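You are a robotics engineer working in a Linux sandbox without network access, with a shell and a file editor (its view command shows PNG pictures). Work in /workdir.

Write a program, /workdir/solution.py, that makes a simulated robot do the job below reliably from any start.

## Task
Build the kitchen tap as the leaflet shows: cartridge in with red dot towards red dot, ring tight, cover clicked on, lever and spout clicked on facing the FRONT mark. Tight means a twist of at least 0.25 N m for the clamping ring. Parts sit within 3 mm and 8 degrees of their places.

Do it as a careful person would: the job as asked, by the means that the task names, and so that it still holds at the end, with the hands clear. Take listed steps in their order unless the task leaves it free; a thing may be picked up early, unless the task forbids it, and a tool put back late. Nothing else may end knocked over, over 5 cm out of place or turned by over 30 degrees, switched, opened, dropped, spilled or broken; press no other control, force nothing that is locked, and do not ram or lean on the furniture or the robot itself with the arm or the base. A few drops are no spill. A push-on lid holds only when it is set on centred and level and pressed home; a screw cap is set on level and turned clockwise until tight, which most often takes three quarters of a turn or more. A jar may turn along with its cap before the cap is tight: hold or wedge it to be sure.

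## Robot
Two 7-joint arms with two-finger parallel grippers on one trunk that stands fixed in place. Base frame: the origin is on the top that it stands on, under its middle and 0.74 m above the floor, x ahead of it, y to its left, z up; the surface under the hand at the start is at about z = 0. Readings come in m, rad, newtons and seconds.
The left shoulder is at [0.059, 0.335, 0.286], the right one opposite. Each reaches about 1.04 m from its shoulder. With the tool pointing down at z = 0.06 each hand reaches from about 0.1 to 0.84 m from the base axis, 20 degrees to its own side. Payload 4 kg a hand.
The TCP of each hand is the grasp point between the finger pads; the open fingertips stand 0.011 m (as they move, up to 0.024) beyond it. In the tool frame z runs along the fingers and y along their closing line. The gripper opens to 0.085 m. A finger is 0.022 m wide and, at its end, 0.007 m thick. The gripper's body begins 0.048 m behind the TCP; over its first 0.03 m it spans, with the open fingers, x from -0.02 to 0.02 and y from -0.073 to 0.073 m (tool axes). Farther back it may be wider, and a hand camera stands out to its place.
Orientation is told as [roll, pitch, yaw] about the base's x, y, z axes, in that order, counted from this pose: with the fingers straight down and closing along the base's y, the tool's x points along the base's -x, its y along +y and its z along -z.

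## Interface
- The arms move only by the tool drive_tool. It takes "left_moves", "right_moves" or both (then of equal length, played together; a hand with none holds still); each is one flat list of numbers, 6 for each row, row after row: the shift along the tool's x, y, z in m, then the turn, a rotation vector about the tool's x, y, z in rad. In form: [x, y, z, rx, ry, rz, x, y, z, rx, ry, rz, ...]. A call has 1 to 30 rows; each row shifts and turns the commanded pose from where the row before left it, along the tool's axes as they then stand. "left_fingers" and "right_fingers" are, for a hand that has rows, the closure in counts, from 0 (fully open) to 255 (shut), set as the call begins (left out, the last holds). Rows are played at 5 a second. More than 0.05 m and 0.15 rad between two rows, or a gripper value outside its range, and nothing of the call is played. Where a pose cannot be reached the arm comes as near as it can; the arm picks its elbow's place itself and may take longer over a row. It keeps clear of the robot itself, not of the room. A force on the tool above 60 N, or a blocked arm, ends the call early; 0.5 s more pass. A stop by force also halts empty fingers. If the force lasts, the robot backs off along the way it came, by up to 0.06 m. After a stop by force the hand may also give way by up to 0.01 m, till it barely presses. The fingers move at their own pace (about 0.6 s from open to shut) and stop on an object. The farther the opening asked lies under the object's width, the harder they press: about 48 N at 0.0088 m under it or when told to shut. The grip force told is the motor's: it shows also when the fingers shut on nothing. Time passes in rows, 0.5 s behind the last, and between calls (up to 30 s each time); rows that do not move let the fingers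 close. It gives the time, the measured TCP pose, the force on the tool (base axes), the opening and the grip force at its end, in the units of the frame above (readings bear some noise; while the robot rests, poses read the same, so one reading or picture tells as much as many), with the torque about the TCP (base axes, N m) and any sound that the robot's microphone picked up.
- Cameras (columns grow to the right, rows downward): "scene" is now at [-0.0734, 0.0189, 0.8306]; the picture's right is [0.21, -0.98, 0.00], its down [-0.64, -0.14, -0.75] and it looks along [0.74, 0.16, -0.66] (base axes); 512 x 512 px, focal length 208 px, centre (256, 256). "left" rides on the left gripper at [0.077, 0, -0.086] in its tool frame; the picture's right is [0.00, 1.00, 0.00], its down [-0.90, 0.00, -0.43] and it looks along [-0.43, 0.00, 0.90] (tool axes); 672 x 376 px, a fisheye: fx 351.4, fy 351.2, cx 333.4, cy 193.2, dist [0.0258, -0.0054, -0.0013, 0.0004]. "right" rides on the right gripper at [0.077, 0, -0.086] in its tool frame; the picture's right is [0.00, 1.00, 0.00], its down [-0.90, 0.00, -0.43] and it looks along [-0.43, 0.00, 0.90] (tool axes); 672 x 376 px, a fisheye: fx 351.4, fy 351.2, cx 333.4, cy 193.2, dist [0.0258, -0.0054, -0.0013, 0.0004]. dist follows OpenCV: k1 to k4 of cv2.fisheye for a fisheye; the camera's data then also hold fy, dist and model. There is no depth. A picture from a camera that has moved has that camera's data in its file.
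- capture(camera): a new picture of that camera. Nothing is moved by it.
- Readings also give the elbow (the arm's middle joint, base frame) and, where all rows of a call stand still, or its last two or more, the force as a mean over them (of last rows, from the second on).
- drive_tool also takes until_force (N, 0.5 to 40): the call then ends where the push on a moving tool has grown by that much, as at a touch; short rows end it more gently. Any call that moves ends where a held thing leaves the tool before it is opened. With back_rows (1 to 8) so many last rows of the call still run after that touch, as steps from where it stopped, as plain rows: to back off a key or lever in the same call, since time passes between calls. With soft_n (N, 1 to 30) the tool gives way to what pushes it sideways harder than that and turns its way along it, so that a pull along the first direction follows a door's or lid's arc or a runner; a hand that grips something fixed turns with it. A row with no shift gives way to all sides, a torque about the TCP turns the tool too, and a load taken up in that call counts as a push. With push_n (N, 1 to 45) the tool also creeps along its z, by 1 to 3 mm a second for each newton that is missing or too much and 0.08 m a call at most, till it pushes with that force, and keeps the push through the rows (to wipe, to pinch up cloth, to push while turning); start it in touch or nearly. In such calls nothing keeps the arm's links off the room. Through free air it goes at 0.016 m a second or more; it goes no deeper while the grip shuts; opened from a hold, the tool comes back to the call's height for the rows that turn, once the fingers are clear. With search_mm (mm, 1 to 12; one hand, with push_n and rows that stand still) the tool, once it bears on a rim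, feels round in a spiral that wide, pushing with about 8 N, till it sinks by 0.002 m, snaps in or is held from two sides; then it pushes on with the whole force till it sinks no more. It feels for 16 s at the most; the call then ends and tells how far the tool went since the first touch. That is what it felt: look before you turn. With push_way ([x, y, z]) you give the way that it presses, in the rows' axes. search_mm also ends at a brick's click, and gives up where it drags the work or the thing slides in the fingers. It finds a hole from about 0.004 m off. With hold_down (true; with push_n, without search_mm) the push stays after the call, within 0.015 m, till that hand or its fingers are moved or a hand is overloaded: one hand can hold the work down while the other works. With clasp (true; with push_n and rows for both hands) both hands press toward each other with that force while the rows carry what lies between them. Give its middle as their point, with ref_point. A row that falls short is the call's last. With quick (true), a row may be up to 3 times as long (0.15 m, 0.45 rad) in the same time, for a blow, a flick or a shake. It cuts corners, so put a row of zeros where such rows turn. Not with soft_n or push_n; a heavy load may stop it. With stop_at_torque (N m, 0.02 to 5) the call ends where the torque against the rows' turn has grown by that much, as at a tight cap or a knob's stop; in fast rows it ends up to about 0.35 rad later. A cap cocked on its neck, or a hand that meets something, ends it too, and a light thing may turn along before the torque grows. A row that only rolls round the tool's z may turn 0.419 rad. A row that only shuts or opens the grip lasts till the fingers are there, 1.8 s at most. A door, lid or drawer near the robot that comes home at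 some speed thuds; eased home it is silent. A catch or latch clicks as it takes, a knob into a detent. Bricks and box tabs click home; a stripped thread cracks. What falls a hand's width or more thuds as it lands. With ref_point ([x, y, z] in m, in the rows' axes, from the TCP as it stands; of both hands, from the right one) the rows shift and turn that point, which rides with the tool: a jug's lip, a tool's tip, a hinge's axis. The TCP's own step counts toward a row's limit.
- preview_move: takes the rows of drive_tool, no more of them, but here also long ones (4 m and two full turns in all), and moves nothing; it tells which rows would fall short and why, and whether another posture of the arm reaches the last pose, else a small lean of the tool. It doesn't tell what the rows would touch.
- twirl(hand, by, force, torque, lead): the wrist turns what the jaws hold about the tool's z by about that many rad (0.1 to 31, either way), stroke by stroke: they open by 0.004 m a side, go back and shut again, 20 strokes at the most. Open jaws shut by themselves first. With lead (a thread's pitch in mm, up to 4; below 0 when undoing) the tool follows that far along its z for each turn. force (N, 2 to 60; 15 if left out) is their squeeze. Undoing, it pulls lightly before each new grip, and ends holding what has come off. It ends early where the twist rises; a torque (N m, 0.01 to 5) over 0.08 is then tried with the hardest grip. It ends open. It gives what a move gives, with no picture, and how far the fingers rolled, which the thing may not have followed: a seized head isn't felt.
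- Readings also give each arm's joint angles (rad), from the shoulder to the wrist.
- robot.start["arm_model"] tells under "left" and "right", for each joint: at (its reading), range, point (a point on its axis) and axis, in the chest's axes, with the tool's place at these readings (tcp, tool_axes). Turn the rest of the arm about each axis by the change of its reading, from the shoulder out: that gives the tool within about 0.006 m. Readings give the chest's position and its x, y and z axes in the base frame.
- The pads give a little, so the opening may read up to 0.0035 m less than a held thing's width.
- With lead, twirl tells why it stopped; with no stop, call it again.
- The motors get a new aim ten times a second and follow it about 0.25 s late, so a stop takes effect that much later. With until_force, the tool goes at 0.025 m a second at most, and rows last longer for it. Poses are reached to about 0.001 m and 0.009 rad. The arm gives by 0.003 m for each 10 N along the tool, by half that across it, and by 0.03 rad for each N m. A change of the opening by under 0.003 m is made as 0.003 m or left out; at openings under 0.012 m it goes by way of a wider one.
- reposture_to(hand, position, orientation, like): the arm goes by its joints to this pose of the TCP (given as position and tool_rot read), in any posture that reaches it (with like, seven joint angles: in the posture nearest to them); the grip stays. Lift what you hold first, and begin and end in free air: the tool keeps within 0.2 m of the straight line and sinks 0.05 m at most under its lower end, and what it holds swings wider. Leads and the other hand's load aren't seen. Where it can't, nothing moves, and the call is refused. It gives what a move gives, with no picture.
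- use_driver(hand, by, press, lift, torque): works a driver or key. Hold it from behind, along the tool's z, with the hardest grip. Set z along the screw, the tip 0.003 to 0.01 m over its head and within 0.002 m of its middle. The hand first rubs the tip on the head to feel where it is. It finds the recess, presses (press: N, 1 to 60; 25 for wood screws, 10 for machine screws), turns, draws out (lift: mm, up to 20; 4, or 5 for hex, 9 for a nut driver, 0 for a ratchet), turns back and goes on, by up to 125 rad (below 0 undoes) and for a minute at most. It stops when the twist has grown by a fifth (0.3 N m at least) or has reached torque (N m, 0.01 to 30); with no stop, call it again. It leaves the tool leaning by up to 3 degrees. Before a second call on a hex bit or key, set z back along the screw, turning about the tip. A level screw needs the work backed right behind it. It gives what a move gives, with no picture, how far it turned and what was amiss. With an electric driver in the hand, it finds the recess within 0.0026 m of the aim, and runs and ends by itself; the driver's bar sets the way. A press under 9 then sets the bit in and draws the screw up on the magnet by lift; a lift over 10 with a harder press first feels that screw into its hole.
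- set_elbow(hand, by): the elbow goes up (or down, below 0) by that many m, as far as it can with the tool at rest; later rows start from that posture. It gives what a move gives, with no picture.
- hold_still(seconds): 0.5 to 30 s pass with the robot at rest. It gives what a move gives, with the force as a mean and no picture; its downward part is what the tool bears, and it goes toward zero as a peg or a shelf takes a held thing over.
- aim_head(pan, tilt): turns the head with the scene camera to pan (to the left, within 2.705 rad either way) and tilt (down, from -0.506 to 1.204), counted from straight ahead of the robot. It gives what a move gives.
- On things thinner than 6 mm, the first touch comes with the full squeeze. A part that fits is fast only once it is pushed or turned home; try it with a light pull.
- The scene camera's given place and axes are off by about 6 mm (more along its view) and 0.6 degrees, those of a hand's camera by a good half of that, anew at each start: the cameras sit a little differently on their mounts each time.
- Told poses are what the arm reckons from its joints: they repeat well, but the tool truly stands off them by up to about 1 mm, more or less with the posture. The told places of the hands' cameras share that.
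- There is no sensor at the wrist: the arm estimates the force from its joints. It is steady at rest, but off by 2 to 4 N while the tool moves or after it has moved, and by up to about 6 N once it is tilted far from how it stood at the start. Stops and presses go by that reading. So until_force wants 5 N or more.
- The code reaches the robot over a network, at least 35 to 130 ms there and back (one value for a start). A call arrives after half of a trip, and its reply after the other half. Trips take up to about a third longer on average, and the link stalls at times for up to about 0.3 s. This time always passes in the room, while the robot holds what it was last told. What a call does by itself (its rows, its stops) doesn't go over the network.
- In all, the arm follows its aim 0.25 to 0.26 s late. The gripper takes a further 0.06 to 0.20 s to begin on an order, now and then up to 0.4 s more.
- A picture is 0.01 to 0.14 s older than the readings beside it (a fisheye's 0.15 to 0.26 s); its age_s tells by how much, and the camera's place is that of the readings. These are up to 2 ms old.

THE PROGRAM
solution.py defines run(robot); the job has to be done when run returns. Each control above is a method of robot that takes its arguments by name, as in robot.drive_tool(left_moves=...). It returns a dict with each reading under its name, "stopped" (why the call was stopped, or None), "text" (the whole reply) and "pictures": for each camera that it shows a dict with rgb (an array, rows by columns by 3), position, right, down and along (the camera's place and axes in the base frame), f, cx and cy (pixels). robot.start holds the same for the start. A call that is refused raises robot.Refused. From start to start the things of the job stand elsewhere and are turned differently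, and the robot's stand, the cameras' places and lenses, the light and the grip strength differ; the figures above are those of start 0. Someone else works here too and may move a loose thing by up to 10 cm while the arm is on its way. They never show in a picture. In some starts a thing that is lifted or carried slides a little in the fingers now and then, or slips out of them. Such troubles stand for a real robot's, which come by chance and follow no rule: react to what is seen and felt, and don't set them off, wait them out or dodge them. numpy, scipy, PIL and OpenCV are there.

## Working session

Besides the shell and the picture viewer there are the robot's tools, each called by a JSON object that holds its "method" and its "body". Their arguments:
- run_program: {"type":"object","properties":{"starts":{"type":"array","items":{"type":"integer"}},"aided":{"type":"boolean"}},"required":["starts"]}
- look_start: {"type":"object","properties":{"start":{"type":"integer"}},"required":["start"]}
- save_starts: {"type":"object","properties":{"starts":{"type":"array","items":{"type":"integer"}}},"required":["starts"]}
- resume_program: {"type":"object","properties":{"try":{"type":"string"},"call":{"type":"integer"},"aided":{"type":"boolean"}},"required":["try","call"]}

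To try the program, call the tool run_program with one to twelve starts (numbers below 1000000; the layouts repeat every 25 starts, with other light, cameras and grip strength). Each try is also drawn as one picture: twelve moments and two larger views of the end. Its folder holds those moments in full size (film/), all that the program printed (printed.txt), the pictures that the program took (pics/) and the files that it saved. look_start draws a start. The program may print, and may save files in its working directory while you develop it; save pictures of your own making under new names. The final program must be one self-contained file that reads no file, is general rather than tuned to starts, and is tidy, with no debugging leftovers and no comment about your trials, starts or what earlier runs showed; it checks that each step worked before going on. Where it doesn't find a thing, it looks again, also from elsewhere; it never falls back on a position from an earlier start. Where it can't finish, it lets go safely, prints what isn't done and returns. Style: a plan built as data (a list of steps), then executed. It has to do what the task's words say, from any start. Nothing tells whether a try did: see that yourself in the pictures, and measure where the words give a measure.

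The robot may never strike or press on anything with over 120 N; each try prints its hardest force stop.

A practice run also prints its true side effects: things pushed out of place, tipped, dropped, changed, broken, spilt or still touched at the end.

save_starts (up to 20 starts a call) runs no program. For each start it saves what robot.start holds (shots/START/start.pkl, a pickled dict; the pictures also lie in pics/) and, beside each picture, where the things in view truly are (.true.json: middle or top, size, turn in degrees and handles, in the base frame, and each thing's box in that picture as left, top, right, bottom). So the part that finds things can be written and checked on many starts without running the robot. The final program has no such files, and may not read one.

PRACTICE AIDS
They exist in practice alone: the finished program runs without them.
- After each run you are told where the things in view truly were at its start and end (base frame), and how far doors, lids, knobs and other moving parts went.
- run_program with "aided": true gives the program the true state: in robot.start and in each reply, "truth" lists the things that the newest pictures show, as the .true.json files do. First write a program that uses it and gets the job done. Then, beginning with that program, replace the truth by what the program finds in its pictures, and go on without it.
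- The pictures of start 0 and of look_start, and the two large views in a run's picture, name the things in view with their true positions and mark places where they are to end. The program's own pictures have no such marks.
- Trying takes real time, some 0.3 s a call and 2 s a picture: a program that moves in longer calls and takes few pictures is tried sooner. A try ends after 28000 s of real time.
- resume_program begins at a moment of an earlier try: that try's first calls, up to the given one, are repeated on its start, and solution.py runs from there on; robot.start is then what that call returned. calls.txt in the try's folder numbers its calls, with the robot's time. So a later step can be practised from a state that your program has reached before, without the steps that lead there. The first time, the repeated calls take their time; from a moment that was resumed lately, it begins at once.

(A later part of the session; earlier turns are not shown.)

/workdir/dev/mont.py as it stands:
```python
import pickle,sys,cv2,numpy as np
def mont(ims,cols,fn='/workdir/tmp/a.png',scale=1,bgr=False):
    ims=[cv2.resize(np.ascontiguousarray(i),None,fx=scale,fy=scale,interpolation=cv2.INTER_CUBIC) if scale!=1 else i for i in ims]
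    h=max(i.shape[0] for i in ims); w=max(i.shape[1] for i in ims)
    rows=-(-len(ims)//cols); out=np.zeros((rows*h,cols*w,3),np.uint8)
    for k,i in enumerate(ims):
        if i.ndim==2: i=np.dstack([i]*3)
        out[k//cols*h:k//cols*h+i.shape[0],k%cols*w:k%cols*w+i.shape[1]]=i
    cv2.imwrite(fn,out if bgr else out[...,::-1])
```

```bash
cd /workdir/dev/src; cat 70_fitter.py 80_plan.py
```

```text
# ---------------------------------------------------------------------------- handling

GUARD = 12          # N: a touch that ends an approach
MOST_LEAN = 76 * DEG
HOVER = 0.06        # above a seat, a part is clear of the tap
FIRM = 23           # N: a push that shows a part to be at its stop
TIGHT = 0.4         # N m
STROKE = 2.8        # a turn that stays in the middle of the wrist's range
PRESSES = (12, 20, 27, 33, 39, 45, 45)


@dataclass
class Hold:
    """A grip that the hand has room for, with its opening and the poses on its way."""
    grip: Grip
    gap: float
    poses: list
    cost: float
    up: np.ndarray


def standoff(part, grip):
    """How far the tool has to draw back from a grip to be clear of the part."""
    behind = carry(inverse(grip.tool), part.shape.skin(0.004))[:, 2].min()
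    return max(0.05, finger_reach(grip.width) - behind + 0.022)


def laid(part, up, spot, yaw):
    """The pose of a part that lies on a spot with one of its own directions up."""
    body = part.shape.at(turn(Z, yaw) @ resting(up))
    return shift(spot - (*body.middle[:2], body.creases(8)[:, 2].min())) @ body.pose


class Fitter(Lookout):
    """Takes parts, turns them over, sets them in and makes them fast."""

    def __init__(self, robot):
        super().__init__(robot)
        self.clicked = set()
        self.lost_at = {}

    # ---- planning

    def hold_at(self, hand, part, pose, grip, cost=0, up=Z):
        """How a hand gets to a grip on a part that has a pose, or None."""
        tool, obstacles = pose @ grip.tool, self.bench.obstacles(part)
        way = [tool @ shift(0, 0, -back) for back in np.linspace(standoff(part, grip), 0, 6)]
        lifted = shift(0, 0, HOVER) @ tool
        poses = [way[0], tool, lifted]
        if has_room([tool, lifted], [grip.width], obstacles) and hand.postures(poses, obstacles):
            for spare in (0.024, 0.010):
                if has_room(way, [grip.width + spare], obstacles + [part.shape.at(pose)]):
                    return Hold(grip, grip.width + spare, poses, cost + 4 * (spare < 0.02), up)
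        return None

    def holds(self, hand, part, pose, grips, ups=(Z,)):
        """Holds by which a part can be taken from a pose and brought to stand with an up."""
        rated = []
        for grip in grips:
            tool, pointing = pose @ grip.tool, grip.tool[:3, 2]
            up = min(ups, key=pointing.dot)
            leans = np.arccos(np.clip([-tool[2, 2], -up @ pointing], -1, 1))
            askew = abs(tool[2, 1]) + abs(up @ grip.tool[:3, 1])
            if leans.max() < MOST_LEAN and askew < 0.45:
                rated.append((grip.cost + 4 * leans @ leans + 10 * askew, grip, up))
        for cost, grip, up in sorted(rated, key=lambda each: each[0]):
            hold = self.hold_at(hand, part, pose, grip, cost, up)
            if hold:
                yield hold

    def seatings(self, hand, part, grip):
        """The tool's poses above the seat and at it, for each turn that will do."""
        obstacles = self.bench.obstacles(part)
        for angle in around(12) if part.is_round else [0]:
            poses = [self.bench.seat(part) @ turn(Z, angle) @ shift(0, 0, height) @ grip.tool
                     for height in (HOVER, part.loose)]
            if has_room(poses, [grip.width], obstacles) and hand.postures(poses, obstacles):
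                yield poses

    def rests(self, hand, part, grip, up, near):
        """Poses to set a part down in, from which it can be taken on again."""
        others = self.bench.obstacles(part)
        for spot, yaw in itertools.product(self.bench.free_spots(part, near)[:6], around(8)):
            pose = laid(part, up, spot, yaw)
            body = part.shape.at(pose)
            if (clearance(body.skin(0.006) + 0.006 * Z, others) > 0.005
                    and self.hold_at(hand, part, pose, grip)
                    and any(self.holds(hand, part, pose, part.grips + part.handles))):
                yield pose

    # ---- taking and letting go

    def take(self, part, holds):
        """Closes the hand on a part by the easiest of the holds."""
        hand, bench = self.hand, self.bench
        choice = hand.reach([(hold.cost, hold.poses) for hold in holds], self.obstacles())
        if choice is None:
            raise Unreachable(f"the hand finds no way to the {part.name}")
        grip = holds[choice].grip
        hand.fingers(holds[choice].gap)
        sight = bench.sight([self.look()], part)
        body = sight.fit(bench.body(part), CLOSE_GIVE)
        if sight.edge_support(body) < LIKELY:
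            raise Setback(f"the {part.name} is no longer where it was")
        bench.places[part] = body.pose
        if hand.slide(body.pose @ grip.tool, until_force=GUARD):
            raise Setback(f"the hand met something on its way to the {part.name}")
        hand.line_up(body.pose @ grip.tool)
        hand.fingers(0)
        if not -4 * MM < hand.gap - grip.width < 2.5 * MM:
            raise Setback(f"the fingers missed the {part.name}")
        hand.load = Load(part, inverse(grip.tool), grip.width)
        self.note_hold(bench.sight([self.look()], part).fit(hand.held, GRIP_GIVE, hand.pads))

    def note_hold(self, body):
        self.hand.load.hold = inverse(self.hand.pose) @ body.pose

    def lift(self):
        del self.bench.places[self.hand.load.part]
        self.hand.rise(HOVER)

    def release(self):
        hand = self.hand
        load, hand.load = hand.load, None
        self.bench.places[load.part] = hand.pose @ load.hold
        hand.fingers(load.width + 0.012)
        return load

    def let_go(self):
        if self.hand.load:
            load = self.release()
            self.hand.slide(self.hand.pose @ shift(0, 0, -standoff(load.part, load.grip)))

    def check_hold(self, view):
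        """Follows a part that has slid up or down in the fingers. Tells whether all is as it was."""
        hand = self.hand
        sight, expected = self.bench.sight([view], hand.load.part), hand.held
        steady = sight.fit(expected, GRIP_GIVE, hand.pads)
        slid = sight.best_fit([expected.at(shift(0, 0, -drop * MM) @ expected.pose)
                               for drop in (-4, 3, 6, 9)], SLIDE_GIVE, hand.pads)
        body = slid if sight.edge_support(slid) > 1.15 * sight.edge_support(steady) else steady
        self.note_hold(body)
        return sight.edge_support(body) > SURE and np.linalg.norm(body.middle - expected.middle) < MM

    def remeasure_hold(self, view):
        """Finds out anew how the part sits, with a second picture from the side if there is one."""
        hand, bench, beside = self.hand, self.bench, self.side_view()
        sight, body = bench.sight([view], hand.load.part), hand.held
        if beside:
            beside.told = bench.places[slab] @ inverse(self.slab_in(beside)) @ beside.told
            sight, pads = bench.sight([view, beside], hand.load.part), hand.pads
            moves = [pads @ shift(across * MM, 0, along * MM) @ turn(Y, angle * DEG) @ inverse(pads)
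                     for across, along, angle in grid((-3, 3), (-4, 0, 4), range(-15, 16, 5))]
            body = sight.best_fit([body.at(move @ body.pose) for move in [np.eye(4), *moves]],
                                  PIVOT_GIVE, pads)
        if sight.edge_support(body) < LIKELY:
            raise Setback(f"it is not clear how the {hand.load.part.name} sits in the hand")
        self.note_hold(body)

    def set_down(self, poses):
        """Lets go of the held part in the first of the poses that the hand gets to."""
        hand, load = self.hand, self.hand.load
        for pose in poses:
            path = [shift(0, 0, height) @ pose @ load.grip.tool for height in (HOVER, 0)]
            if hand.reach([(0, path)], self.obstacles(load.part)) is not None:
                self.check_hold(self.look())
                hand.line_up(shift(0, 0, HOVER - 0.02) @ pose @ load.grip.tool)
                hand.slide(shift(0, 0, -MM) @ pose @ load.grip.tool, 0.004, until_force=GUARD)
                return self.let_go()
        raise Unreachable(f"there is no place to set the {load.part.name} down")

    def fetch(self, part):
        """Lifts a part by a grip that it can be fitted with. Tells whether there is one."""
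        pose = self.bench.places[part]
        for hand in self.hands_for(pose[:3, 3]):
            holds = [hold for hold in itertools.islice(self.holds(hand, part, pose, part.grips), 12)
                     if any(self.seatings(hand, part, hold.grip))]
            if holds:
                self.use(hand)
                self.take(part, holds)
                self.lift()
                return True
        return False

    def turn_over(self, part):
        """Sets a part down on a free spot: upright, or else a quarter turn nearer to that."""
        pose = self.bench.places[part]
        for ups, hand in itertools.product(part.stands, self.hands_for(pose[:3, 3])):
            for hold in itertools.islice(self.holds(hand, part, pose, part.handles, ups), 6):
                rests = list(itertools.islice(self.rests(hand, part, hold.grip, hold.up, pose[:3, 3]), 4))
                if rests:
                    self.use(hand)
                    self.take(part, [hold])
                    self.lift()
                    return self.set_down(rests)
        raise Unreachable(f"the {part.name} lies where it can't be taken")

    # ---- fitting

    def over_seat(self, height):
        load = self.hand.load
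        return self.bench.seat(load.part) @ shift(0, 0, height) @ load.grip.tool

    def held_height(self):
        return self.bench.offset(self.hand.load.part, self.hand.held.pose)[1]

    def slab_in(self, view):
        """The slab's pose as a picture shows it past the held part."""
        hand, bench = self.hand, self.bench
        sight = bench.sight([view], slab, hand.load.part, more=[hand.held])
        body = sight.fit(bench.body(slab), SLAB_GIVE, bench.seat(hand.load.part))
        if sight.edge_support(body) < LIKELY:
            raise Setback("the slab is no longer where it was")
        return body.pose

    def aim(self, in_doubt=False):
        """Measures the held part and the slab anew, in one picture."""
        view = self.look()
        unchanged = self.check_hold(view)
        self.bench.places[slab] = self.slab_in(view)
        if in_doubt or not unchanged:
            self.remeasure_hold(view)

    def insert(self, part):
        """Carries the held part to the tap and enters it."""
        hand, load, bench = self.hand, self.hand.load, self.bench
        options = [(0, poses) for poses in self.seatings(hand, part, load.grip)]
        choice = hand.reach(options, self.obstacles(part))
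        if choice is None:
            raise Unreachable(f"the hand finds no way to the tap with the {part.name}")
        load.hold = inverse(options[choice][1][0]) @ bench.seat(part) @ shift(0, 0, HOVER)
        for attempt in range(3):
            self.aim(in_doubt=attempt > 0)
            hand.line_up(self.over_seat(max(self.held_height(), part.entry + 4 * MM)))
            hand.slide(self.over_seat(part.entry + 4 * MM), until_force=GUARD)
            self.aim()
            hand.line_up(self.over_seat(part.entry + 2.5 * MM))
            hand.slide(self.over_seat(part.loose), 0.002, until_force=GUARD)
            hand.settle()
            if not bench.has_entered(part, hand.held.pose):
                hand.bear_down(10, search_mm=3)
            hand.bear_down(2)
            self.check_hold(self.look())
            if bench.has_entered(part, hand.held.pose):
                return
            hand.rise(part.entry + 8 * MM - self.held_height())
        raise Setback(f"the {part.name} does not enter")

    def press(self, part):
        """Pushes harder and harder till the part clicks or, if it has no click, is firmly down."""
        hand, snaps = self.hand, self.link.snaps
        for force in PRESSES:
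            hand.bear_down(force, seconds=1.4, soft_n=3)
            if self.link.snaps > snaps:
                self.clicked.add(part)
                break
            if not part.clicks and hand.push > FIRM and self.held_height() < MM:
                break
        hand.bear_down(1, seconds=2)

    def regrip(self, part):
        """Makes sure that the hand holds a part that has entered, and from above."""
        if self.hand.load and tilt(self.hand.pose @ TOOL_DOWN) > 25 * DEG:
            self.let_go()
            self.find(part)
        if not self.hand.load:
            if not self.bench.has_entered(part, self.bench.places[part]):
                raise Setback(f"the {part.name} has come out again")
            holds = self.holds(self.hand, part, self.bench.places[part], part.grips)
            self.take(part, list(itertools.islice(holds, 12)))
            self.hand.slide(self.over_seat(self.held_height()))

    def push_home(self, part):
        """Pushes a part home in the grip that holds it."""
        self.regrip(part)
        self.press(part)
        self.let_go()

    def press_home(self, part, gap):
        """Presses a part home with the fingertips on its top."""
        hand, bench = self.hand, self.bench
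        self.let_go()
        hand.fingers(gap)
        top = bench.body(part).skin(0.004)[:, 2].max() + finger_reach(gap)
        options = [(0, [shift(bench.seat(part)[:2, 3], top + above) @ turn(Z, yaw) @ TOOL_DOWN
                        for above in (0.035, 0.002)])
                   for yaw in heading(hand.pose @ TOOL_DOWN) + around(4)]
        choice = hand.reach(options, self.obstacles())
        if choice is None:
            raise Unreachable(f"the hand finds no way onto the {part.name}")
        hand.slide(options[choice][1][1], until_force=GUARD)
        self.press(part)
        hand.rise(0.04)

    def screw_tight(self, part):
        """Turns a part down its thread till the twist is well above what counts as tight."""
        hand, bench = self.hand, self.bench
        self.regrip(part)
        hand.bear_down(6, soft_n=3)
        hand.bear_down(1)
        self.release()
        grips = [bench.seat(part) @ turn(Z, angle) @ shift(0, 0, 3.5 * MM) @ part.grips[0].tool
                 for angle in around(180)]
        for _ in range(16):
            hand.roll_to(-STROKE / 2 * hand.arm.roll_sign)
            hand.line_up(min(grips, key=lambda pose: apart(pose, hand.pose)[1]))
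            stopped = hand.do("twirl", hand=hand.side, by=STROKE, force=25, torque=TIGHT, lead=1.5)
            if stopped:
                break
        if "torque asked for" not in str(stopped):
            raise Setback(f"the {part.name} is not tight yet ({stopped})")
        bench.places[part] = bench.seat(part)
        hand.rise(0.05)

    def inspect(self, part):
        """Makes sure that a part is at its place, and fast."""
        self.find(part)
        aside, height, angle = self.bench.offset(part, self.bench.places[part])
        if np.hypot(aside, height) > 2.3 * MM or angle > 5 * DEG:
            raise Setback(f"the {part.name} is {np.hypot(aside, height) / MM:.1f} mm and "
                          f"{angle / DEG:.0f} degrees off its place")
        if part.clicks and part not in self.clicked:
            raise Setback(f"the {part.name} has not clicked")

    def recover(self, setback):
        """Leaves the hand empty and in free air."""
        hand = self.hand
        if isinstance(setback, Slip):
            self.bench.places.pop(setback.part, None)
            self.lost_at[setback.part] = setback.body.middle
        if hand is None:
            return
        if hand.load:
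            self.put_away()
        if clearance(carry(hand.pose, hand.hull()), self.obstacles()) < 0.02:
            hand.fingers(hand.gap + 0.012)
            hand.slide(hand.pose @ shift(0, 0, -0.06))

    def put_away(self):
        hand, load, bench = self.hand, self.hand.load, self.bench
        part, near = load.part, hand.held.middle
        hand.bear_down(1, seconds=0.4)
        if part in bench.places or bench.has_entered(part, hand.held.pose):
            return self.let_go()
        hand.rise(0.04)
        up = min((up for ups in part.stands for up in ups), key=load.grip.tool[:3, 2].dot)
        holder = [] if part.holder is None else [bench.places[part.board] @ part.holder]
        self.set_down(itertools.chain(self.rests(hand, part, load.grip, up, near), holder))


# ---------------------------------------------------------------------------- the plan

@dataclass
class Step:
    goal: str
    part: Part
    fasten: Callable
    options: dict = field(default_factory=dict)


PLAN = [
    Step("cartridge in, red dot towards red dot", cartridge, Fitter.push_home),
    Step("clamping ring tight", ring, Fitter.screw_tight),
    Step("cover clicked on", cover, Fitter.press_home, {"gap": 0.031}),
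    Step("lever clicked on, facing FRONT", lever, Fitter.press_home, {"gap": 0}),
    Step("spout clicked in, facing FRONT", spout, Fitter.push_home),
]
ATTEMPTS = 10


def perform(fitter, step):
    """Takes a part from wherever it is to being fast in its place."""
    part, bench = step.part, fitter.bench
    for _ in range(4):
        fitter.find(part, fitter.lost_at.pop(part, None))
        if bench.has_entered(part, bench.places[part]):
            break
        fitter.clicked.discard(part)
        if fitter.fetch(part):
            fitter.insert(part)
            break
        fitter.turn_over(part)
    else:
        raise Setback(f"the {part.name} will not stand upright")
    step.fasten(fitter, part, **step.options)
    fitter.inspect(part)
    bench.fitted.append(part)


def persist(fitter, action, *arguments):
    """Tries an action till it works. Tells whether it did."""
    trouble = None
    for _ in range(ATTEMPTS):
        try:
            if trouble:
                fitter.recover(trouble)
            action(fitter, *arguments)
            return True
        except Setback as setback:
            print(f"Setback: {setback}")
            if isinstance(setback, Missing) and isinstance(trouble, Missing):
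                break
            trouble = setback
    return False


def withdraw(fitter):
    fitter.recover(None)
    fitter.park()
    for fitter.hand in fitter.hands:
        fitter.park()


def run(robot):
    fitter = Fitter(robot)
    left_to_do = list(PLAN)
    if persist(fitter, Fitter.take_stock):
        while left_to_do and persist(fitter, perform, left_to_do[0]):
            print(f"Done: {left_to_do.pop(0).goal}")
    persist(fitter, withdraw)
    for step in left_to_do:
        print(f"NOT done: {step.goal}")
```

```bash
cd /workdir/dev; cat ed.py; cat log.py; cat dry.py; cat mkresume.py; cat build.sh; cat stats.py
```

```text
def sub(name,old,new):
    import glob
    p=glob.glob(f'/workdir/dev/src/{name}*.py')[0] if not name.endswith('.py') else '/workdir/dev/'+name
    s=open(p).read(); assert s.count(old)==1,(name,s.count(old),old[:60]); open(p,'w').write(s.replace(old,new))
def block(name,first,nxt,new):
    import glob
    p=glob.glob(f'/workdir/dev/src/{name}*.py')[0]; s=open(p).read(); assert s.count(first)==1,(first,s.count(first))
    a=s.index(first); b=s.index(nxt,a+1) if nxt else len(s); open(p,'w').write(s[:a]+new+s[b:])


# ---- dev logging
import pickle, time, traceback
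_LOG=[]; _F=[None]; _T0=time.process_time(); _AID=[False]; _TRUE={}
_NAMES={'cartridge':'tap cartridge','clamping ring':'clamping ring','cover':'tap cover','lever':'tap lever','spout':'tap spout','slab':'tap slab'}
def _t(): return f"[{_F[0].link.readings['t']:.0f}s c{_F[0].link.calls}]"
def _p(P): return f"({P[0,3]*1e3:.1f},{P[1,3]*1e3:.1f},{P[2,3]*1e3:.1f}) y{heading(P)/DEG:.1f} t{tilt(P)/DEG:.1f}"
def _w(P): v=twist(P); return '['+' '.join(f'{x:.1f}' for x in np.r_[v[:3]/MM,v[3:]/DEG])+']'
def _note(*a): _LOG.append(('text',' '.join(map(str,(_t(),*a)))))
def _wrap(cls,name,after=None,before=None):
    f=getattr(cls,name)
    def g(self,*a,**k):
        s=before(self,*a,**k) if before else None
        r=f(self,*a,**k)
        if after: after(self,r,s,*a,**k)
        return r
    setattr(cls,name,g)
Link.calls=0
def _call(self,r,s,control,**k):
    self.calls+=1
    if r['stopped'] or 'heard' in r['text']: _note('  !',control,str(r['stopped'])[:110],[l for l in r['text'].splitlines() if 'heard' in l])
_wrap(Link,'call',_call)
def _picture(self,camera):
    r=self.robot.capture(camera=camera); self.calls+=1
    for x in r.get('truth') or []: _TRUE[x['name']]=x
    return r['pictures'][camera]
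Link.picture=_picture
def _look(self,v,s):
    h=self.hand
    _LOG.append(('view',dict(call=self.link.calls,side=h.side,pic=v.picture,tool=h.pose,gap=h.gap,mount=h.camera.mount.copy(),balance=h.camera.balance.copy(),
        load=h.load and (h.load.part.name,h.load.hold.copy()),places={t.name:self.bench.body(t).pose for t in self.bench.places},truth=dict(_TRUE),by=traceback.extract_stack()[-4].name+'/'+traceback.extract_stack()[-3].name)))
_wrap(Lookout,'look',_look)
_wrap(Bench,'candidates',lambda self,r,s,thing,views,*a,**k:_note('cand',thing.name,*k,f'{time.process_time()-s:.1f}s',*[f'{sp:.2f} {_p(b.pose)}' for sp,b in r[:2]]),lambda *a,**k:time.process_time())
_wrap(Lookout,'learn_camera',lambda self,r,s:_note('camera',self.hand.side,_w(self.hand.camera.mount),'slab',_p(self.bench.places[slab])))
_wrap(Fitter,'take',lambda self,r,s,part,holds:_note('took',part.name,self.hand.side,f'gap {self.hand.gap*1e3:.1f} lean {tilt(self.hand.pose@TOOL_DOWN)/DEG:.0f} hover-fit',_w(inverse(s)@self.bench.places[part]),len(holds),'holds'),lambda self,part,holds:self.bench.places[part])
def _hold(self,r,s,view):
    h=self.hand; _note('hold',_w(h.load.hold@inverse(s)),f'support {self.bench.sight([view],h.load.part).edge_support(h.held):.2f}')
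_wrap(Fitter,'check_hold',_hold,lambda self,view:self.hand.load.hold)
_wrap(Fitter,'aim',lambda self,r,s,**k:_note('  seat',_w(inverse(s)@self.bench.seat(self.hand.load.part)),f'h {self.held_height()*1e3:.1f}'),lambda self,**k:self.bench.seat(self.hand.load.part))
_wrap(Fitter,'remeasure_hold',lambda self,r,s,view:_note('remeasured',_w(self.hand.load.hold@inverse(s))),lambda self,view:self.hand.load.hold)
_wrap(Lookout,'side_view',lambda self,r,s:_note('side view',r is not None))
def _bear(self,r,s,force,seconds=1,**k):
    f=_F[0]; off=_w(inverse(f.bench.seat(self.load.part))@self.held.pose) if self.load else f'tips {(self.pose[2,3]-finger_reach(self.gap))*1e3:.1f}'
    _note('  bear',force,*k,self.reading('ft_force'),off)
_wrap(Hand,'bear_down',_bear)
_wrap(Fitter,'insert',lambda self,r,s,part:_note('entered',part.name,_w(inverse(self.bench.seat(part))@self.hand.held.pose),self.hand.reading('ft_force')))
_wrap(Lookout,'examine',lambda self,r,s,part,guess:r and apart(self.bench.seat(part),self.bench.places[part])[0]<.05 and _note('seen',part.name,_w(inverse(self.bench.seat(part))@self.bench.places[part])))
_wrap(Fitter,'turn_over',None,lambda self,part:print(_t(),'turn over',part.name,_p(self.bench.places[part])))
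_wrap(Fitter,'recover',None,lambda self,s:s and (print(_t()),_note('SETBACK',s)))
_wrap(Hand,'roll_to',lambda self,r,s,a:_note('  roll',s.round(2),'->',self.joints.round(2)),lambda self,a:self.joints)
_wrap(Fitter,'__init__',lambda self,r,s,robot:_F.__setitem__(0,self))
_run=run
def run(robot):
    try: _run(robot)
    finally:
        print(_t(),f'cpu {time.process_time()-_T0:.0f}s')
        open('log.txt','w').write('\n'.join(x for k,x in _LOG if k=='text')+'\n')
        pickle.dump([x for k,x in _LOG if k=='view'],open('views.pkl','wb'))
# offline stand-in: kinematics + oracle vision, to test planning.  usage: dry.py layouts [drop part] [seeds]
exec(open('/workdir/dev/lib.py').read())
import traceback,copy
np.seterr(all='ignore')
def true_world(n):
    t=layout(n); W={}
    W[slab]=shift(t['tap slab']['centre'][:2],0)@turn(Z,t['tap slab']['yaw']*DEG)
    for b in BOARDS: W[b]=shift(t[b.name]['centre'][:2],0)@turn(Z,t[b.name]['yaw']*DEG)
    x=t['tap leaflet']; W[leaflet]=shift(x['centre'][:2],0)@turn(Z,x['yaw']*DEG)@shift(0,.0005,0)
    for p in PARTS: W[p]=tpose(t,NAMES[p.name])
    W[spout]=W[spout_board]@spout.holder
    x=t['tap cartridge']
    if x['tilt']>10:
        W[cartridge]=pickle.load(open('/workdir/tmp/lying.pkl','rb'))[n%25]
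    return W
class Fake:
    class Refused(Exception): pass
    def __init__(s,n,drop=None,seed=0):
        s.start=pickle.load(open(f'/workdir/shots/{n}/start.pkl','rb')); s.r=dict(s.start); s.W=true_world(n); s.held={}; s.calls=0; s.warn=[]
        s.arm={k:Arm(s.start,k) for k in('left','right')}; s.drop=drop; s.rng=np.random.default_rng(seed); s.fast=set(); s.dropped=None
    def pose(s,h): return frame(s.r[h+'_position'],Rotation.from_euler('xyz',s.r[h+'_tool_rot']).as_matrix())@TOOL_DOWN
    def put(s,h,P,q):
        s.r[h+'_position']=P[:3,3].copy(); s.r[h+'_tool_rot']=Rotation.from_matrix((P@TOOL_DOWN)[:3,:3]).as_euler('xyz'); s.r[h+'_joint angles']=np.array(q)
        if h in s.held: s.W[s.held[h][0]]=P@s.held[h][1]
    def reply(s,stopped=None,text=''):
        s.calls+=1; s.r=dict(s.r,stopped=stopped,text=text,t=s.r['t']+3); return s.r
    def bodies(s,*wo): return {t:t.shape.at(P) for t,P in s.W.items() if t not in wo}
    def check(s,h,P,what):
        part=s.held.get(h,(None,))[0]; pts=carry(P,np.vstack([finger_points(round(s.r[h+'_finger_gap']+.002,4),.01),WRIST.skin(.03)]))
        for t,b in list(s.bodies(part).items())+[(None,TABLE)]:
            d=b.nearness(pts,.003).min()
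            if d<-.0007 and not(t in PARTS and t.clicks and d>-.004): s.note(f'HIT hand {what} {t and t.name} {d*1e3:.0f}')
            if part is not None:
                d=b.nearness(part.shape.at(P@s.held[h][1]).skin(.006),.003).min()
                near=apart(P@s.held[h][1],s.W[slab]@part.seat@np.eye(4))[0]<.04 or t is part.board
                if d<-.003 and not near: s.note(f'HIT {part.name} {what} {t and t.name} {d*1e3:.0f}')
    def note(s,x):
        x+=' in '+'/'.join([f.name for f in traceback.extract_stack() if f.filename.endswith(('60_lookout.py','70_fitter.py'))][-2:])
        if x not in s.warn: s.warn.append(x)
    def reposture_to(s,hand,position,orientation,like):
        P=frame(position,Rotation.from_euler('xyz',orientation).as_matrix())@TOOL_DOWN
        for T in s.arm[hand].forward(np.linspace(s.r[hand+'_joint angles'],like,8))[0][1:-1]: s.check(hand,T,'reposture')
        s.put(hand,P,like); s.check(hand,P,'reposture')
        if hand in s.held and s.held[hand][0] is s.drop: s.fall(hand)
        return s.reply()
    def fall(s,h):
        part,_=s.held.pop(h); s.drop=None; s.r[h+'_finger_gap']=0.; a=s.W[part][:3,3]; b=true_world_cache[part][:3,3]
        for _ in range(1000):
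            up=part.ups[s.rng.integers(len(part.ups))]
            if (part is lever or part is spout) and up[2]==1 or part.is_round and up[0]==1 and s.rng.random()<.8: continue
            f=s.rng.random(); xy=(a*f+b*(1-f))[:2]+s.rng.normal(0,.04,2)
            for floor in(0,BOARD_TOP,SLAB_TOP):
                P=laid(part,up,np.r_[xy,floor],s.rng.random()*6.28); sk=part.shape.at(P).skin(.004); O=[TABLE,*s.bodies(part).values()]
                if clearance(sk,O)>-.0008 and clearance(np.r_[part.shape.at(P).middle[:2],floor][None],O)<.0015:
                    s.W[part]=P; s.dropped=f'{part.name} up{np.round(up,1)} {pstr(P)}'; return
    def drive_tool(s,left_moves=None,right_moves=None,left_fingers=None,right_fingers=None,push_n=None,**k):
        h='left' if left_moves else 'right'; rows=np.reshape(left_moves or right_moves,(-1,6)); f=left_fingers if left_moves else right_fingers
        P=s.pose(h); A=s.arm[h]; q=np.array(s.r[h+'_joint angles']); text=''
        if f is not None:
            gap=.085*(1-f/255)
            if h in s.held and gap>s.r[h+'_finger_gap']+.002:
                part,_=s.held.pop(h)
                if part is lever and tilt(s.W[part])<.1 and s.W[part][2,3]<.016:
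                    s.W[part]=laid(part,part.ups[1],np.r_[part.shape.at(s.W[part]).middle[:2],BOARD_TOP],heading(s.W[part]))
            elif gap<s.r[h+'_finger_gap']:
                for part in PARTS:
                    L=carry(inverse(P),part.shape.at(s.W[part]).skin(.002)); tip=finger_reach(.03)
                    L=L[(abs(L[:,0])<.011)&(L[:,2]<tip)&(L[:,2]>tip-.037)&(abs(L[:,1])<s.r[h+'_finger_gap']/2)]
                    if len(L) and np.ptp(L[:,1])>gap and part not in s.fast: gap=np.ptp(L[:,1]); s.held[h]=(part,inverse(P)@s.W[part]); break
            s.r[h+'_finger_gap']=gap
        for row in rows:
            if not row.any(): continue
            P0=P; P=P@untwist(row); goal=A.forward(q[None])[0][0]@untwist(row)
            for _ in range(3):
                F=A.forward(np.vstack([q,q+np.eye(7)*1e-4]))[0]; J=np.array([twist(inverse(F[0])@G) for G in F[1:]]).T/1e-4
                q=q+np.linalg.pinv(J,1e-3)@twist(inverse(F[0])@goal)
            if (q<A.low).any() or (q>A.high).any(): s.note(f'LIMIT {h} joint {np.flatnonzero((q<A.low)|(q>A.high))+1}')
            s.put(h,P,q); s.check(h,P,'slide')
        s.r[h+'_ft_force']=np.array([0,0,push_n or 0.])
        if push_n and push_n>15:
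            for part in PARTS:
                seat=s.W[slab]@part.seat; off=(inverse(seat)@s.W[part])[:3,3]
                if part not in s.fast and np.hypot(*off[:2])<.002 and off[2]<part.entry:
                    if h in s.held: s.put(h,shift(0,0,-off[2])@P,q)
                    else: s.W[part]=shift(0,0,-off[2])@s.W[part]
                    if part.clicks: text='heard: snap'; s.fast.add(part)
                    elif push_n>25: s.fast.add(part)
        return s.reply(text=text)
    def twirl(s,**k): s.W[ring]=s.W[slab]@ring.seat; s.fast.add(ring); return s.reply('torque asked for')
    def hold_still(s,**k): return s.reply()
    def aim_head(s,**k): return s.reply()
    def capture(s,camera):
        p=dict(s.start['pictures'][camera]); p['rgb']=np.zeros((8,8,3))
        if camera!='scene': p['position']=carry(s.pose(camera),(.077,0,-.086))
        return {'pictures':{camera:p}}
R=[None]
def truth_for(body):
    if body.known is BOARD.known: return min((R[0].W[b] for b in BOARDS),key=lambda P:apart(P,body.pose)[0])
    for t,P in R[0].W.items():
        if t.shape.known is body.known: return P
def _fit(self,body,give,pivot=None,reaches=None):
    P=truth_for(body)
    t=[t for t in R[0].W if t.shape.known is body.known]
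    if t and t[0].is_round: P=min((P@turn(Z,a) for a in [heading(inverse(P)@body.pose)]),key=lambda Q:apart(Q,body.pose)[1])
    return body.at(P) if apart(P,body.pose)[0]<.012 else body
def _support(self,body):
    if body.known is PEGS.known: return float(apart(body.pose,R[0].W[spout_board])[0]<.01)
    return .5*(apart(truth_for(body),body.pose)[0]<.002)
def _cand(self,thing,views,centre,half,cell=0,leaning=False):
    Ps=[R[0].W[b] for b in BOARDS] if thing is any_board else [R[0].W[thing]]
    Ps=sorted(Ps,key=lambda P:np.linalg.norm(P[:2,3]-centre[:2]))
    return [(.5,thing.shape.at(P)) for P in Ps if np.abs(thing.shape.at(P).middle-centre)[:2].max()<half]
Sight.fit=_fit; Sight.support=Sight.edge_support=_support; Bench.candidates=_cand; calibrate=lambda *a:True; balance_colours=lambda *a:None
_aim=Fitter.aim
def aim(self,in_doubt=False):
    _aim(self,in_doubt or (SIDE and self.held_height()<.05))
Fitter.aim=aim
_side=Lookout.side_view
def side(self):
    h=self.hand; v=_side(self); _took.append('side:'+('none' if v is None else f'{np.degrees(np.arcsin(abs(unit((v.eye-h.held.middle)*(1,1,0))@h.pose[:3,0]))):.0f}')); return v
Lookout.side_view=side
import os; SIDE=bool(os.environ.get('SIDE'))
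FULL=list(PLAN); PRE=[]
_ts=Fitter.take_stock
def ts(self):
    _ts(self)
    for p in PRE: self.bench.places[p]=self.bench.seat(p); self.bench.fitted.append(p)
Fitter.take_stock=ts
_took=[]
_take=Fitter.take
def take(self,part,holds): _take(self,part,holds); _took.append(f'{part.name[:3]}:{self.hand.side[0]}{tilt(self.hand.pose@TOOL_DOWN)/DEG:.0f}')
Fitter.take=take
def dry(n,drop=None,seed=0):
    global true_world_cache
    R[0]=f=Fake(n,drop,seed+100*n); true_world_cache=dict(f.W); _took.clear(); t=time.process_time(); out=[]
    globals()['print']=lambda *a:out.append(' '.join(map(str,a)))
    try:
        if drop is not None:
            k=PARTS.index(drop); PLAN[:]=FULL[k:k+1]
            for p in PARTS[:k]: f.W[p]=f.W[slab]@p.seat; f.fast.add(p)
            PRE[:]=PARTS[:k]; f.fast|=set(PARTS[k+1:])
        run(f)
    except Exception: out.append(traceback.format_exc())
    del globals()['print']
    bad=[o for o in out if not o.startswith('Done')]; bad=[f'{o} x{bad.count(o)}' for o in dict.fromkeys(bad) if not o.startswith('NOT')]+[o for o in bad if o.startswith('NOT')][:1]
    print(n,seed,'OK ' if len(f.fast)==5 else 'FAIL',f'{f.calls}c {time.process_time()-t:.0f}s',' '.join(_took),f.dropped or '',*['\n     '+b for b in bad+f.warn],flush=True)
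if __name__=='__main__':
    for n in eval(sys.argv[1]):
        for seed in range(int(sys.argv[3]) if len(sys.argv)>3 else 1): dry(n,eval(sys.argv[2]) if len(sys.argv)>2 else None,seed)
# mkresume.py run call first_step [extra.py]: builds solution.py that carries on from a logged state
exec(open('/workdir/dev/lib.py').read())
import base64,os
r,call,k=sys.argv[1],int(sys.argv[2]),int(sys.argv[3])
V=[d for d in pickle.load(open(run_dir(r)+'/views.pkl','rb')) if d['call']<=call]
A=pickle.load(open(run_dir(r)+'/views.pkl','rb'))
cams={d['side']:(d['mount'].tolist(),d['balance'].tolist()) for d in A}
nxt=[d for d in A if d['call']>call][:1] or V[-1:]
places={**{k:v.tolist() for k,v in V[-1]['places'].items()}}
am=pickle.load(open('/workdir/shots/0/start.pkl','rb'))['arm_model']
st=dict(cams=cams,places=places,side=V[-1]['side'],am=json.loads(json.dumps(am,default=lambda a:np.asarray(a).tolist())),k=k)
open('/workdir/dev/_resume.py','w').write(f'''
_S={st!r}
def _stock(self):
    T={{t.name:t for t in PARTS+[slab,leaflet]+BOARDS}}
    self.bench.places={{T[k]:np.array(v) for k,v in _S['places'].items()}}
    for p in PARTS[:_S['k']]: self.bench.fitted.append(p); self.bench.places[p]=self.bench.seat(p)
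    for h in self.hands:
        h.camera.mount=np.array(_S['cams'][h.side][0]); h.camera.balance=np.float32(_S['cams'][h.side][1]); h.camera.calibrated=True
        if h.side==_S['side']: self.hand=h
Fitter.take_stock=_stock
del PLAN[:_S['k']]
del PLAN[{int(os.environ.get("STEPS",5))}:]
_run2=run
class _R:
    def __init__(s,robot):
        s.robot=robot; r=robot.hold_still(seconds=.5)
        s.start=dict(r,arm_model=_S['am'],pictures={{c:robot.capture(camera=c)['pictures'][c] for c in('left','right')}})
    def __getattr__(s,n): return getattr(s.robot,n)
def run(robot): _run2(_R(robot))
''')
os.system('/workdir/dev/build.sh log.py _resume.py '+' '.join(sys.argv[4:]))
#!/bin/bash
# build.sh [extra dev files...] -> /workdir/solution.py
cd /workdir/dev; cat src/*.py "$@" > /workdir/solution.py; python -c "import ast;ast.parse(open('/workdir/solution.py').read())"
import re,glob,sys
for f in sorted(sum([glob.glob(f'/workdir/runs/{p}*/log.txt') for p in sys.argv[1:]],[])):
    part='';ev=[];snap=[];last=None;lines=open(f).read().splitlines()
    for i,l in enumerate(lines):
        m=re.search(r'took (\w+)',l)
        if m: part=m.group(1)[:3]; ev.append(part)
        m=re.search(r'\] (hold|remeasured) \[(.*?)\]',l)
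        if m:
            v=[float(x) for x in m.group(2).split()]
            if max(map(abs,v[:3]))>1.2 or abs(v[4])>1.5: ev[-1]+=f'({m.group(1)[0]} x{v[0]} z{v[2]} r{v[4]})'
        if 'slipped' in l: ev[-1]+='(DROP)'
        elif 'SETBACK' in l and ev and not ev[-1].endswith('!'): ev[-1]+='!'
        if 'search_mm' in l: ev[-1]+='s'
        if 'snap' in l: snap.append(part+re.search(r'bear (\d+)',lines[i+1]).group(1) if 'bear' in lines[i+1] else part+'?')
    print(f.split('/')[-2],' '.join(ev),'| snaps',*snap)
```

```bash
cd /workdir; ls; cat dev/lib.py; ls tries 2>/dev/null | tail -20; grep -h -i "remeasure" -A3 $(ls -d */028_start*/ 2>/dev/null | sed 's/$/log.txt/') 2>/dev/null | head -60
```

```text
dev
pics
runs
shots
solution.py
start0
tmp
import sys,glob,pickle,json,time; sys.path.insert(0,'/workdir/dev')
for _f in sorted(glob.glob('/workdir/dev/src/*.py')): exec(compile(open(_f).read(),_f,'exec'))
from mont import mont
np.set_printoptions(precision=2,suppress=True,linewidth=170)
def overlay(view,bodies,centre=None,half=60,scale=4,others=True,spacing=3):
    im=np.asarray(view.picture['rgb'])
    if centre is None: x0=y0=0; crop=im
    else:
        u=view.project(np.asarray(centre,float)); x0=int(np.clip(u[0]-half,0,im.shape[1]-2*half)); y0=int(np.clip(u[1]-half,0,im.shape[0]-2*half)); crop=im[y0:y0+2*half,x0:x0+2*half]
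    out=cv2.resize(np.ascontiguousarray(crop),None,fx=scale,fy=scale,interpolation=cv2.INTER_CUBIC)
    for k,b in enumerate(bodies):
        L=Sight([view],[o for o in bodies if o is not b] if others else []).outline(view,b,spacing)
        for p in view.project(L[:,:3]):
            cv2.circle(out,(int(((p[0]-x0+.5)*scale-.5)*16),int(((p[1]-y0+.5)*scale-.5)*16)),int(16*max(.6,scale/4)),[(0,255,0),(255,0,255),(0,255,255),(255,0,0)][k%4],-1,cv2.LINE_AA,4)
    return out
def tpose(t,name):
    x=t[name]; c=np.array(x['centre']); a=x['yaw']*DEG; P=shift(c)@turn(Z,a)
    off={'tap slab':(0,0,-.047),'tap cartridge':(0,0,-.0335),'clamping ring':(0,0,-.007),'tap cover':(0,0,-.009),'tap lever':(0,.0385,-.0115),'tap spout':(0,.062,-.072)}.get(name)
    if off is None: off=(0,0,-c[2])
    if name in('tap spout','tap lever'): P=P@turn(X,x['tilt']*DEG)
    return P@shift(off)
def pstr(P): 
    return f"({P[0,3]*1e3:.1f},{P[1,3]*1e3:.1f},{P[2,3]*1e3:.1f}) yaw {heading(P)/DEG:.1f} tilt {tilt(P)/DEG:.1f}"
def layout(n): return {x['name']:x for x in json.load(open(f'/workdir/shots/{n%25}/pics/000_scene.true.json'))['things']}
def load17(n,h):
    S=pickle.load(open(f'/workdir/runs/017_start{n}/shots.pkl','rb')); m,b,P=pickle.load(open('/workdir/tmp/cal17.pkl','rb'))[n,h]
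    cam=Camera(m,b,True); V={}
    for s in S:
        if s['cam']==h: V.setdefault(s['tag'],[]).append(View(s['pic'],cam,[gripper(s['gap']).at(s['tool'])]))
    return V,P
NAMES={'cartridge':'tap cartridge','clamping ring':'clamping ring','cover':'tap cover','lever':'tap lever','spout':'tap spout','slab':'tap slab'}
THING={t.name:t for t in PARTS+[slab,leaflet]+BOARDS}
def run_dir(r): return sorted(glob.glob(f'/workdir/runs/{r}*'))[0]
def views_of(r):
    out=pickle.load(open(run_dir(r)+'/views.pkl','rb'))
    for d in out: d['view']=View(d['pic'],Camera(d['mount'],d['balance'],True),[gripper(d['gap']).at(d['tool'])])
    return out
def bench_of(d):
    b=Bench(); b.places={THING[k]:v for k,v in d['places'].items()}; return b
def w6(P): v=twist(P); return '['+' '.join(f'{x:5.1f}' for x in np.r_[v[:3]/MM,v[3:]/DEG])+']'
def tagged(r):
    out={}; tag='stock'
    for d in pickle.load(open(run_dir(r)+'/views.pkl','rb')):
        if 'tag' in d: tag=d['tag']; continue
        d['view']=View(d['pic'],Camera(d['mount'],d['balance'],True),[gripper(d['gap']).at(d['tool'])]); out.setdefault(tag,[]).append(d)
    return out
def scored(sight,view,body,centre=None,half=110,scale=3):
    centre=body.middle if centre is None else centre
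    im=np.asarray(view.picture['rgb']); u=view.project(np.asarray(centre,float)); x0=int(np.clip(u[0]-half,0,im.shape[1]-2*half)); y0=int(np.clip(u[1]-half,0,im.shape[0]-2*half))
    out=cv2.resize(np.ascontiguousarray(im[y0:y0+2*half,x0:x0+2*half]),None,fx=scale,fy=scale,interpolation=cv2.INTER_CUBIC)
    L=sight.outline(view,body)
    if len(L):
        _,o,c=view.trace(L,2); s=c*np.exp(-(o/1.1)**2)
        for p,v in zip(view.project(L[:,:3]),s): cv2.circle(out,(int(((p[0]-x0+.5)*scale-.5)*16),int(((p[1]-y0+.5)*scale-.5)*16)),20,(0,255,0) if v>.35 else (0,0,255),-1,cv2.LINE_AA,4)
    return out
[694s c329] remeasured [0.3 -0.0 -2.4 -0.1 1.6 0.0]
[694s c329]   seat [-0.6 -0.1 -0.2 0.0 -0.0 -0.0] h 70.7
[712s c340] hold [0.9 0.0 -0.2 0.0 -0.5 0.0] support 0.52
[712s c340]   seat [-0.3 -0.1 0.2 -0.0 -0.0 0.0] h 17.8
--
[754s c361] remeasured [-0.1 -0.0 0.2 0.0 -0.2 -0.0]
[754s c361]   seat [-0.2 0.3 -0.3 0.0 -0.1 0.0] h 21.3
[770s c372] hold [-0.1 -0.0 0.0 0.0 -0.0 -0.0] support 0.66
[770s c372]   seat [0.1 -0.0 -0.0 -0.0 -0.0 -0.1] h 17.8
--
[830s c395] remeasured [-0.1 0.1 0.1 0.0 0.0 0.1]
[830s c395]   seat [-0.0 -0.1 0.1 -0.0 -0.0 0.0] h 20.8
[846s c406] hold [0.1 -0.5 0.0 -0.0 -0.0 -0.0] support 0.68
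[846s c406]   seat [0.2 0.1 -0.0 0.0 -0.0 0.0] h 17.7
--
[787s c370] remeasured [-2.8 -0.2 0.0 -0.3 7.4 0.4]
[787s c370]   seat [0.0 -2.1 0.0 0.0 -0.0 -0.3] h 57.7
[806s c381] hold [0.3 -0.2 0.0 -0.0 -0.1 -0.0] support 0.54
[806s c381]   seat [-0.1 0.1 0.3 0.0 -0.1 -0.0] h 20.2
--
[946s c444] remeasured [-2.5 -0.0 4.5 0.2 16.8 -1.1]
[946s c444]   seat [-0.4 -1.3 -0.4 0.0 0.0 0.3] h 58.8
[965s c455] hold [0.3 0.0 -0.0 -0.0 0.1 0.0] support 0.30
[965s c455]   seat [0.1 0.2 -0.3 0.1 -0.1 -0.1] h 27.5
--
[253s c96] remeasured [0.4 -0.0 -0.5 0.0 -0.2 0.2]
[253s c96]   seat [0.3 0.1 0.6 0.0 0.1 0.0] h 60.2
[269s c107] hold [0.2 0.1 0.0 -0.1 0.0 -0.0] support 0.59
[269s c107]   seat [0.1 -0.0 0.1 0.0 0.1 -0.0] h 41.8
--
[848s c411] remeasured [-0.2 -0.1 1.9 -0.1 -2.2 -0.1]
[848s c411]   seat [0.4 -1.2 -0.3 -0.0 -0.1 -0.0] h 58.4
[864s c422] hold [-0.7 0.1 -0.1 -0.0 -0.0 0.3] support 0.56
[864s c422]   seat [0.3 0.7 1.2 -0.0 0.0 0.1] h 19.2
--
[993s c482] remeasured [-4.5 -0.5 1.6 -0.0 5.5 -0.5]
[993s c482]   seat [0.9 -0.3 -0.7 -0.1 -0.0 0.0] h 59.3
[1010s c493] hold [0.2 -0.1 0.0 -0.1 0.0 0.1] support 0.51
[1010s c493]   seat [0.1 -0.1 -0.4 -0.1 -0.1 -0.0] h 27.8
--
[335s c138] remeasured [0.2 -0.1 -0.1 -0.1 0.1 0.7]
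[335s c138]   seat [-1.2 -0.8 -0.2 0.0 -0.0 -0.4] h 56.8
[352s c149] hold [-0.2 -0.1 -0.1 0.1 0.0 0.0] support 0.67
[352s c149]   seat [-0.1 -0.2 0.6 0.0 -0.0 -0.2] h 42.3
--
[485s c212] remeasured [-0.1 0.0 1.0 0.0 -2.2 -0.0]
[485s c212]   seat [1.7 -0.1 -1.3 0.1 -0.0 0.3] h 63.6
[501s c223] hold [0.1 -0.4 -0.0 0.0 0.1 0.0] support 0.44
[501s c223]   seat [-0.5 0.1 0.0 0.0 -0.1 0.1] h 15.7
--
[876s c432] remeasured [1.2 0.5 -0.9 0.3 -0.6 -0.4]
[876s c432]   seat [-0.0 -0.2 -0.1 0.0 -0.0 0.1] h 60.9
[893s c443] hold [1.6 0.1 0.1 0.2 0.1 0.0] support 0.43
[915s c449] side view True
[915s c449] remeasured [-2.9 -0.2 0.6 0.0 2.6 0.4]
[915s c449]   seat [-0.0 0.2 -0.0 -0.0 0.0 0.1] h 27.7
[931s c458]   ! drive_tool stopped in row 7 (left hand): the force on the tool changed by as much as was asked; the commanded pose now li []
[950s c460]   bear 10 search_mm [ 2.  -0.8  5.2] [1.4 -1.5 21.2 -0.4 -1.2 1.6]
--
[977s c472] remeasured [-6.0 -0.3 -0.7 -0.0 15.1 -0.1]
```

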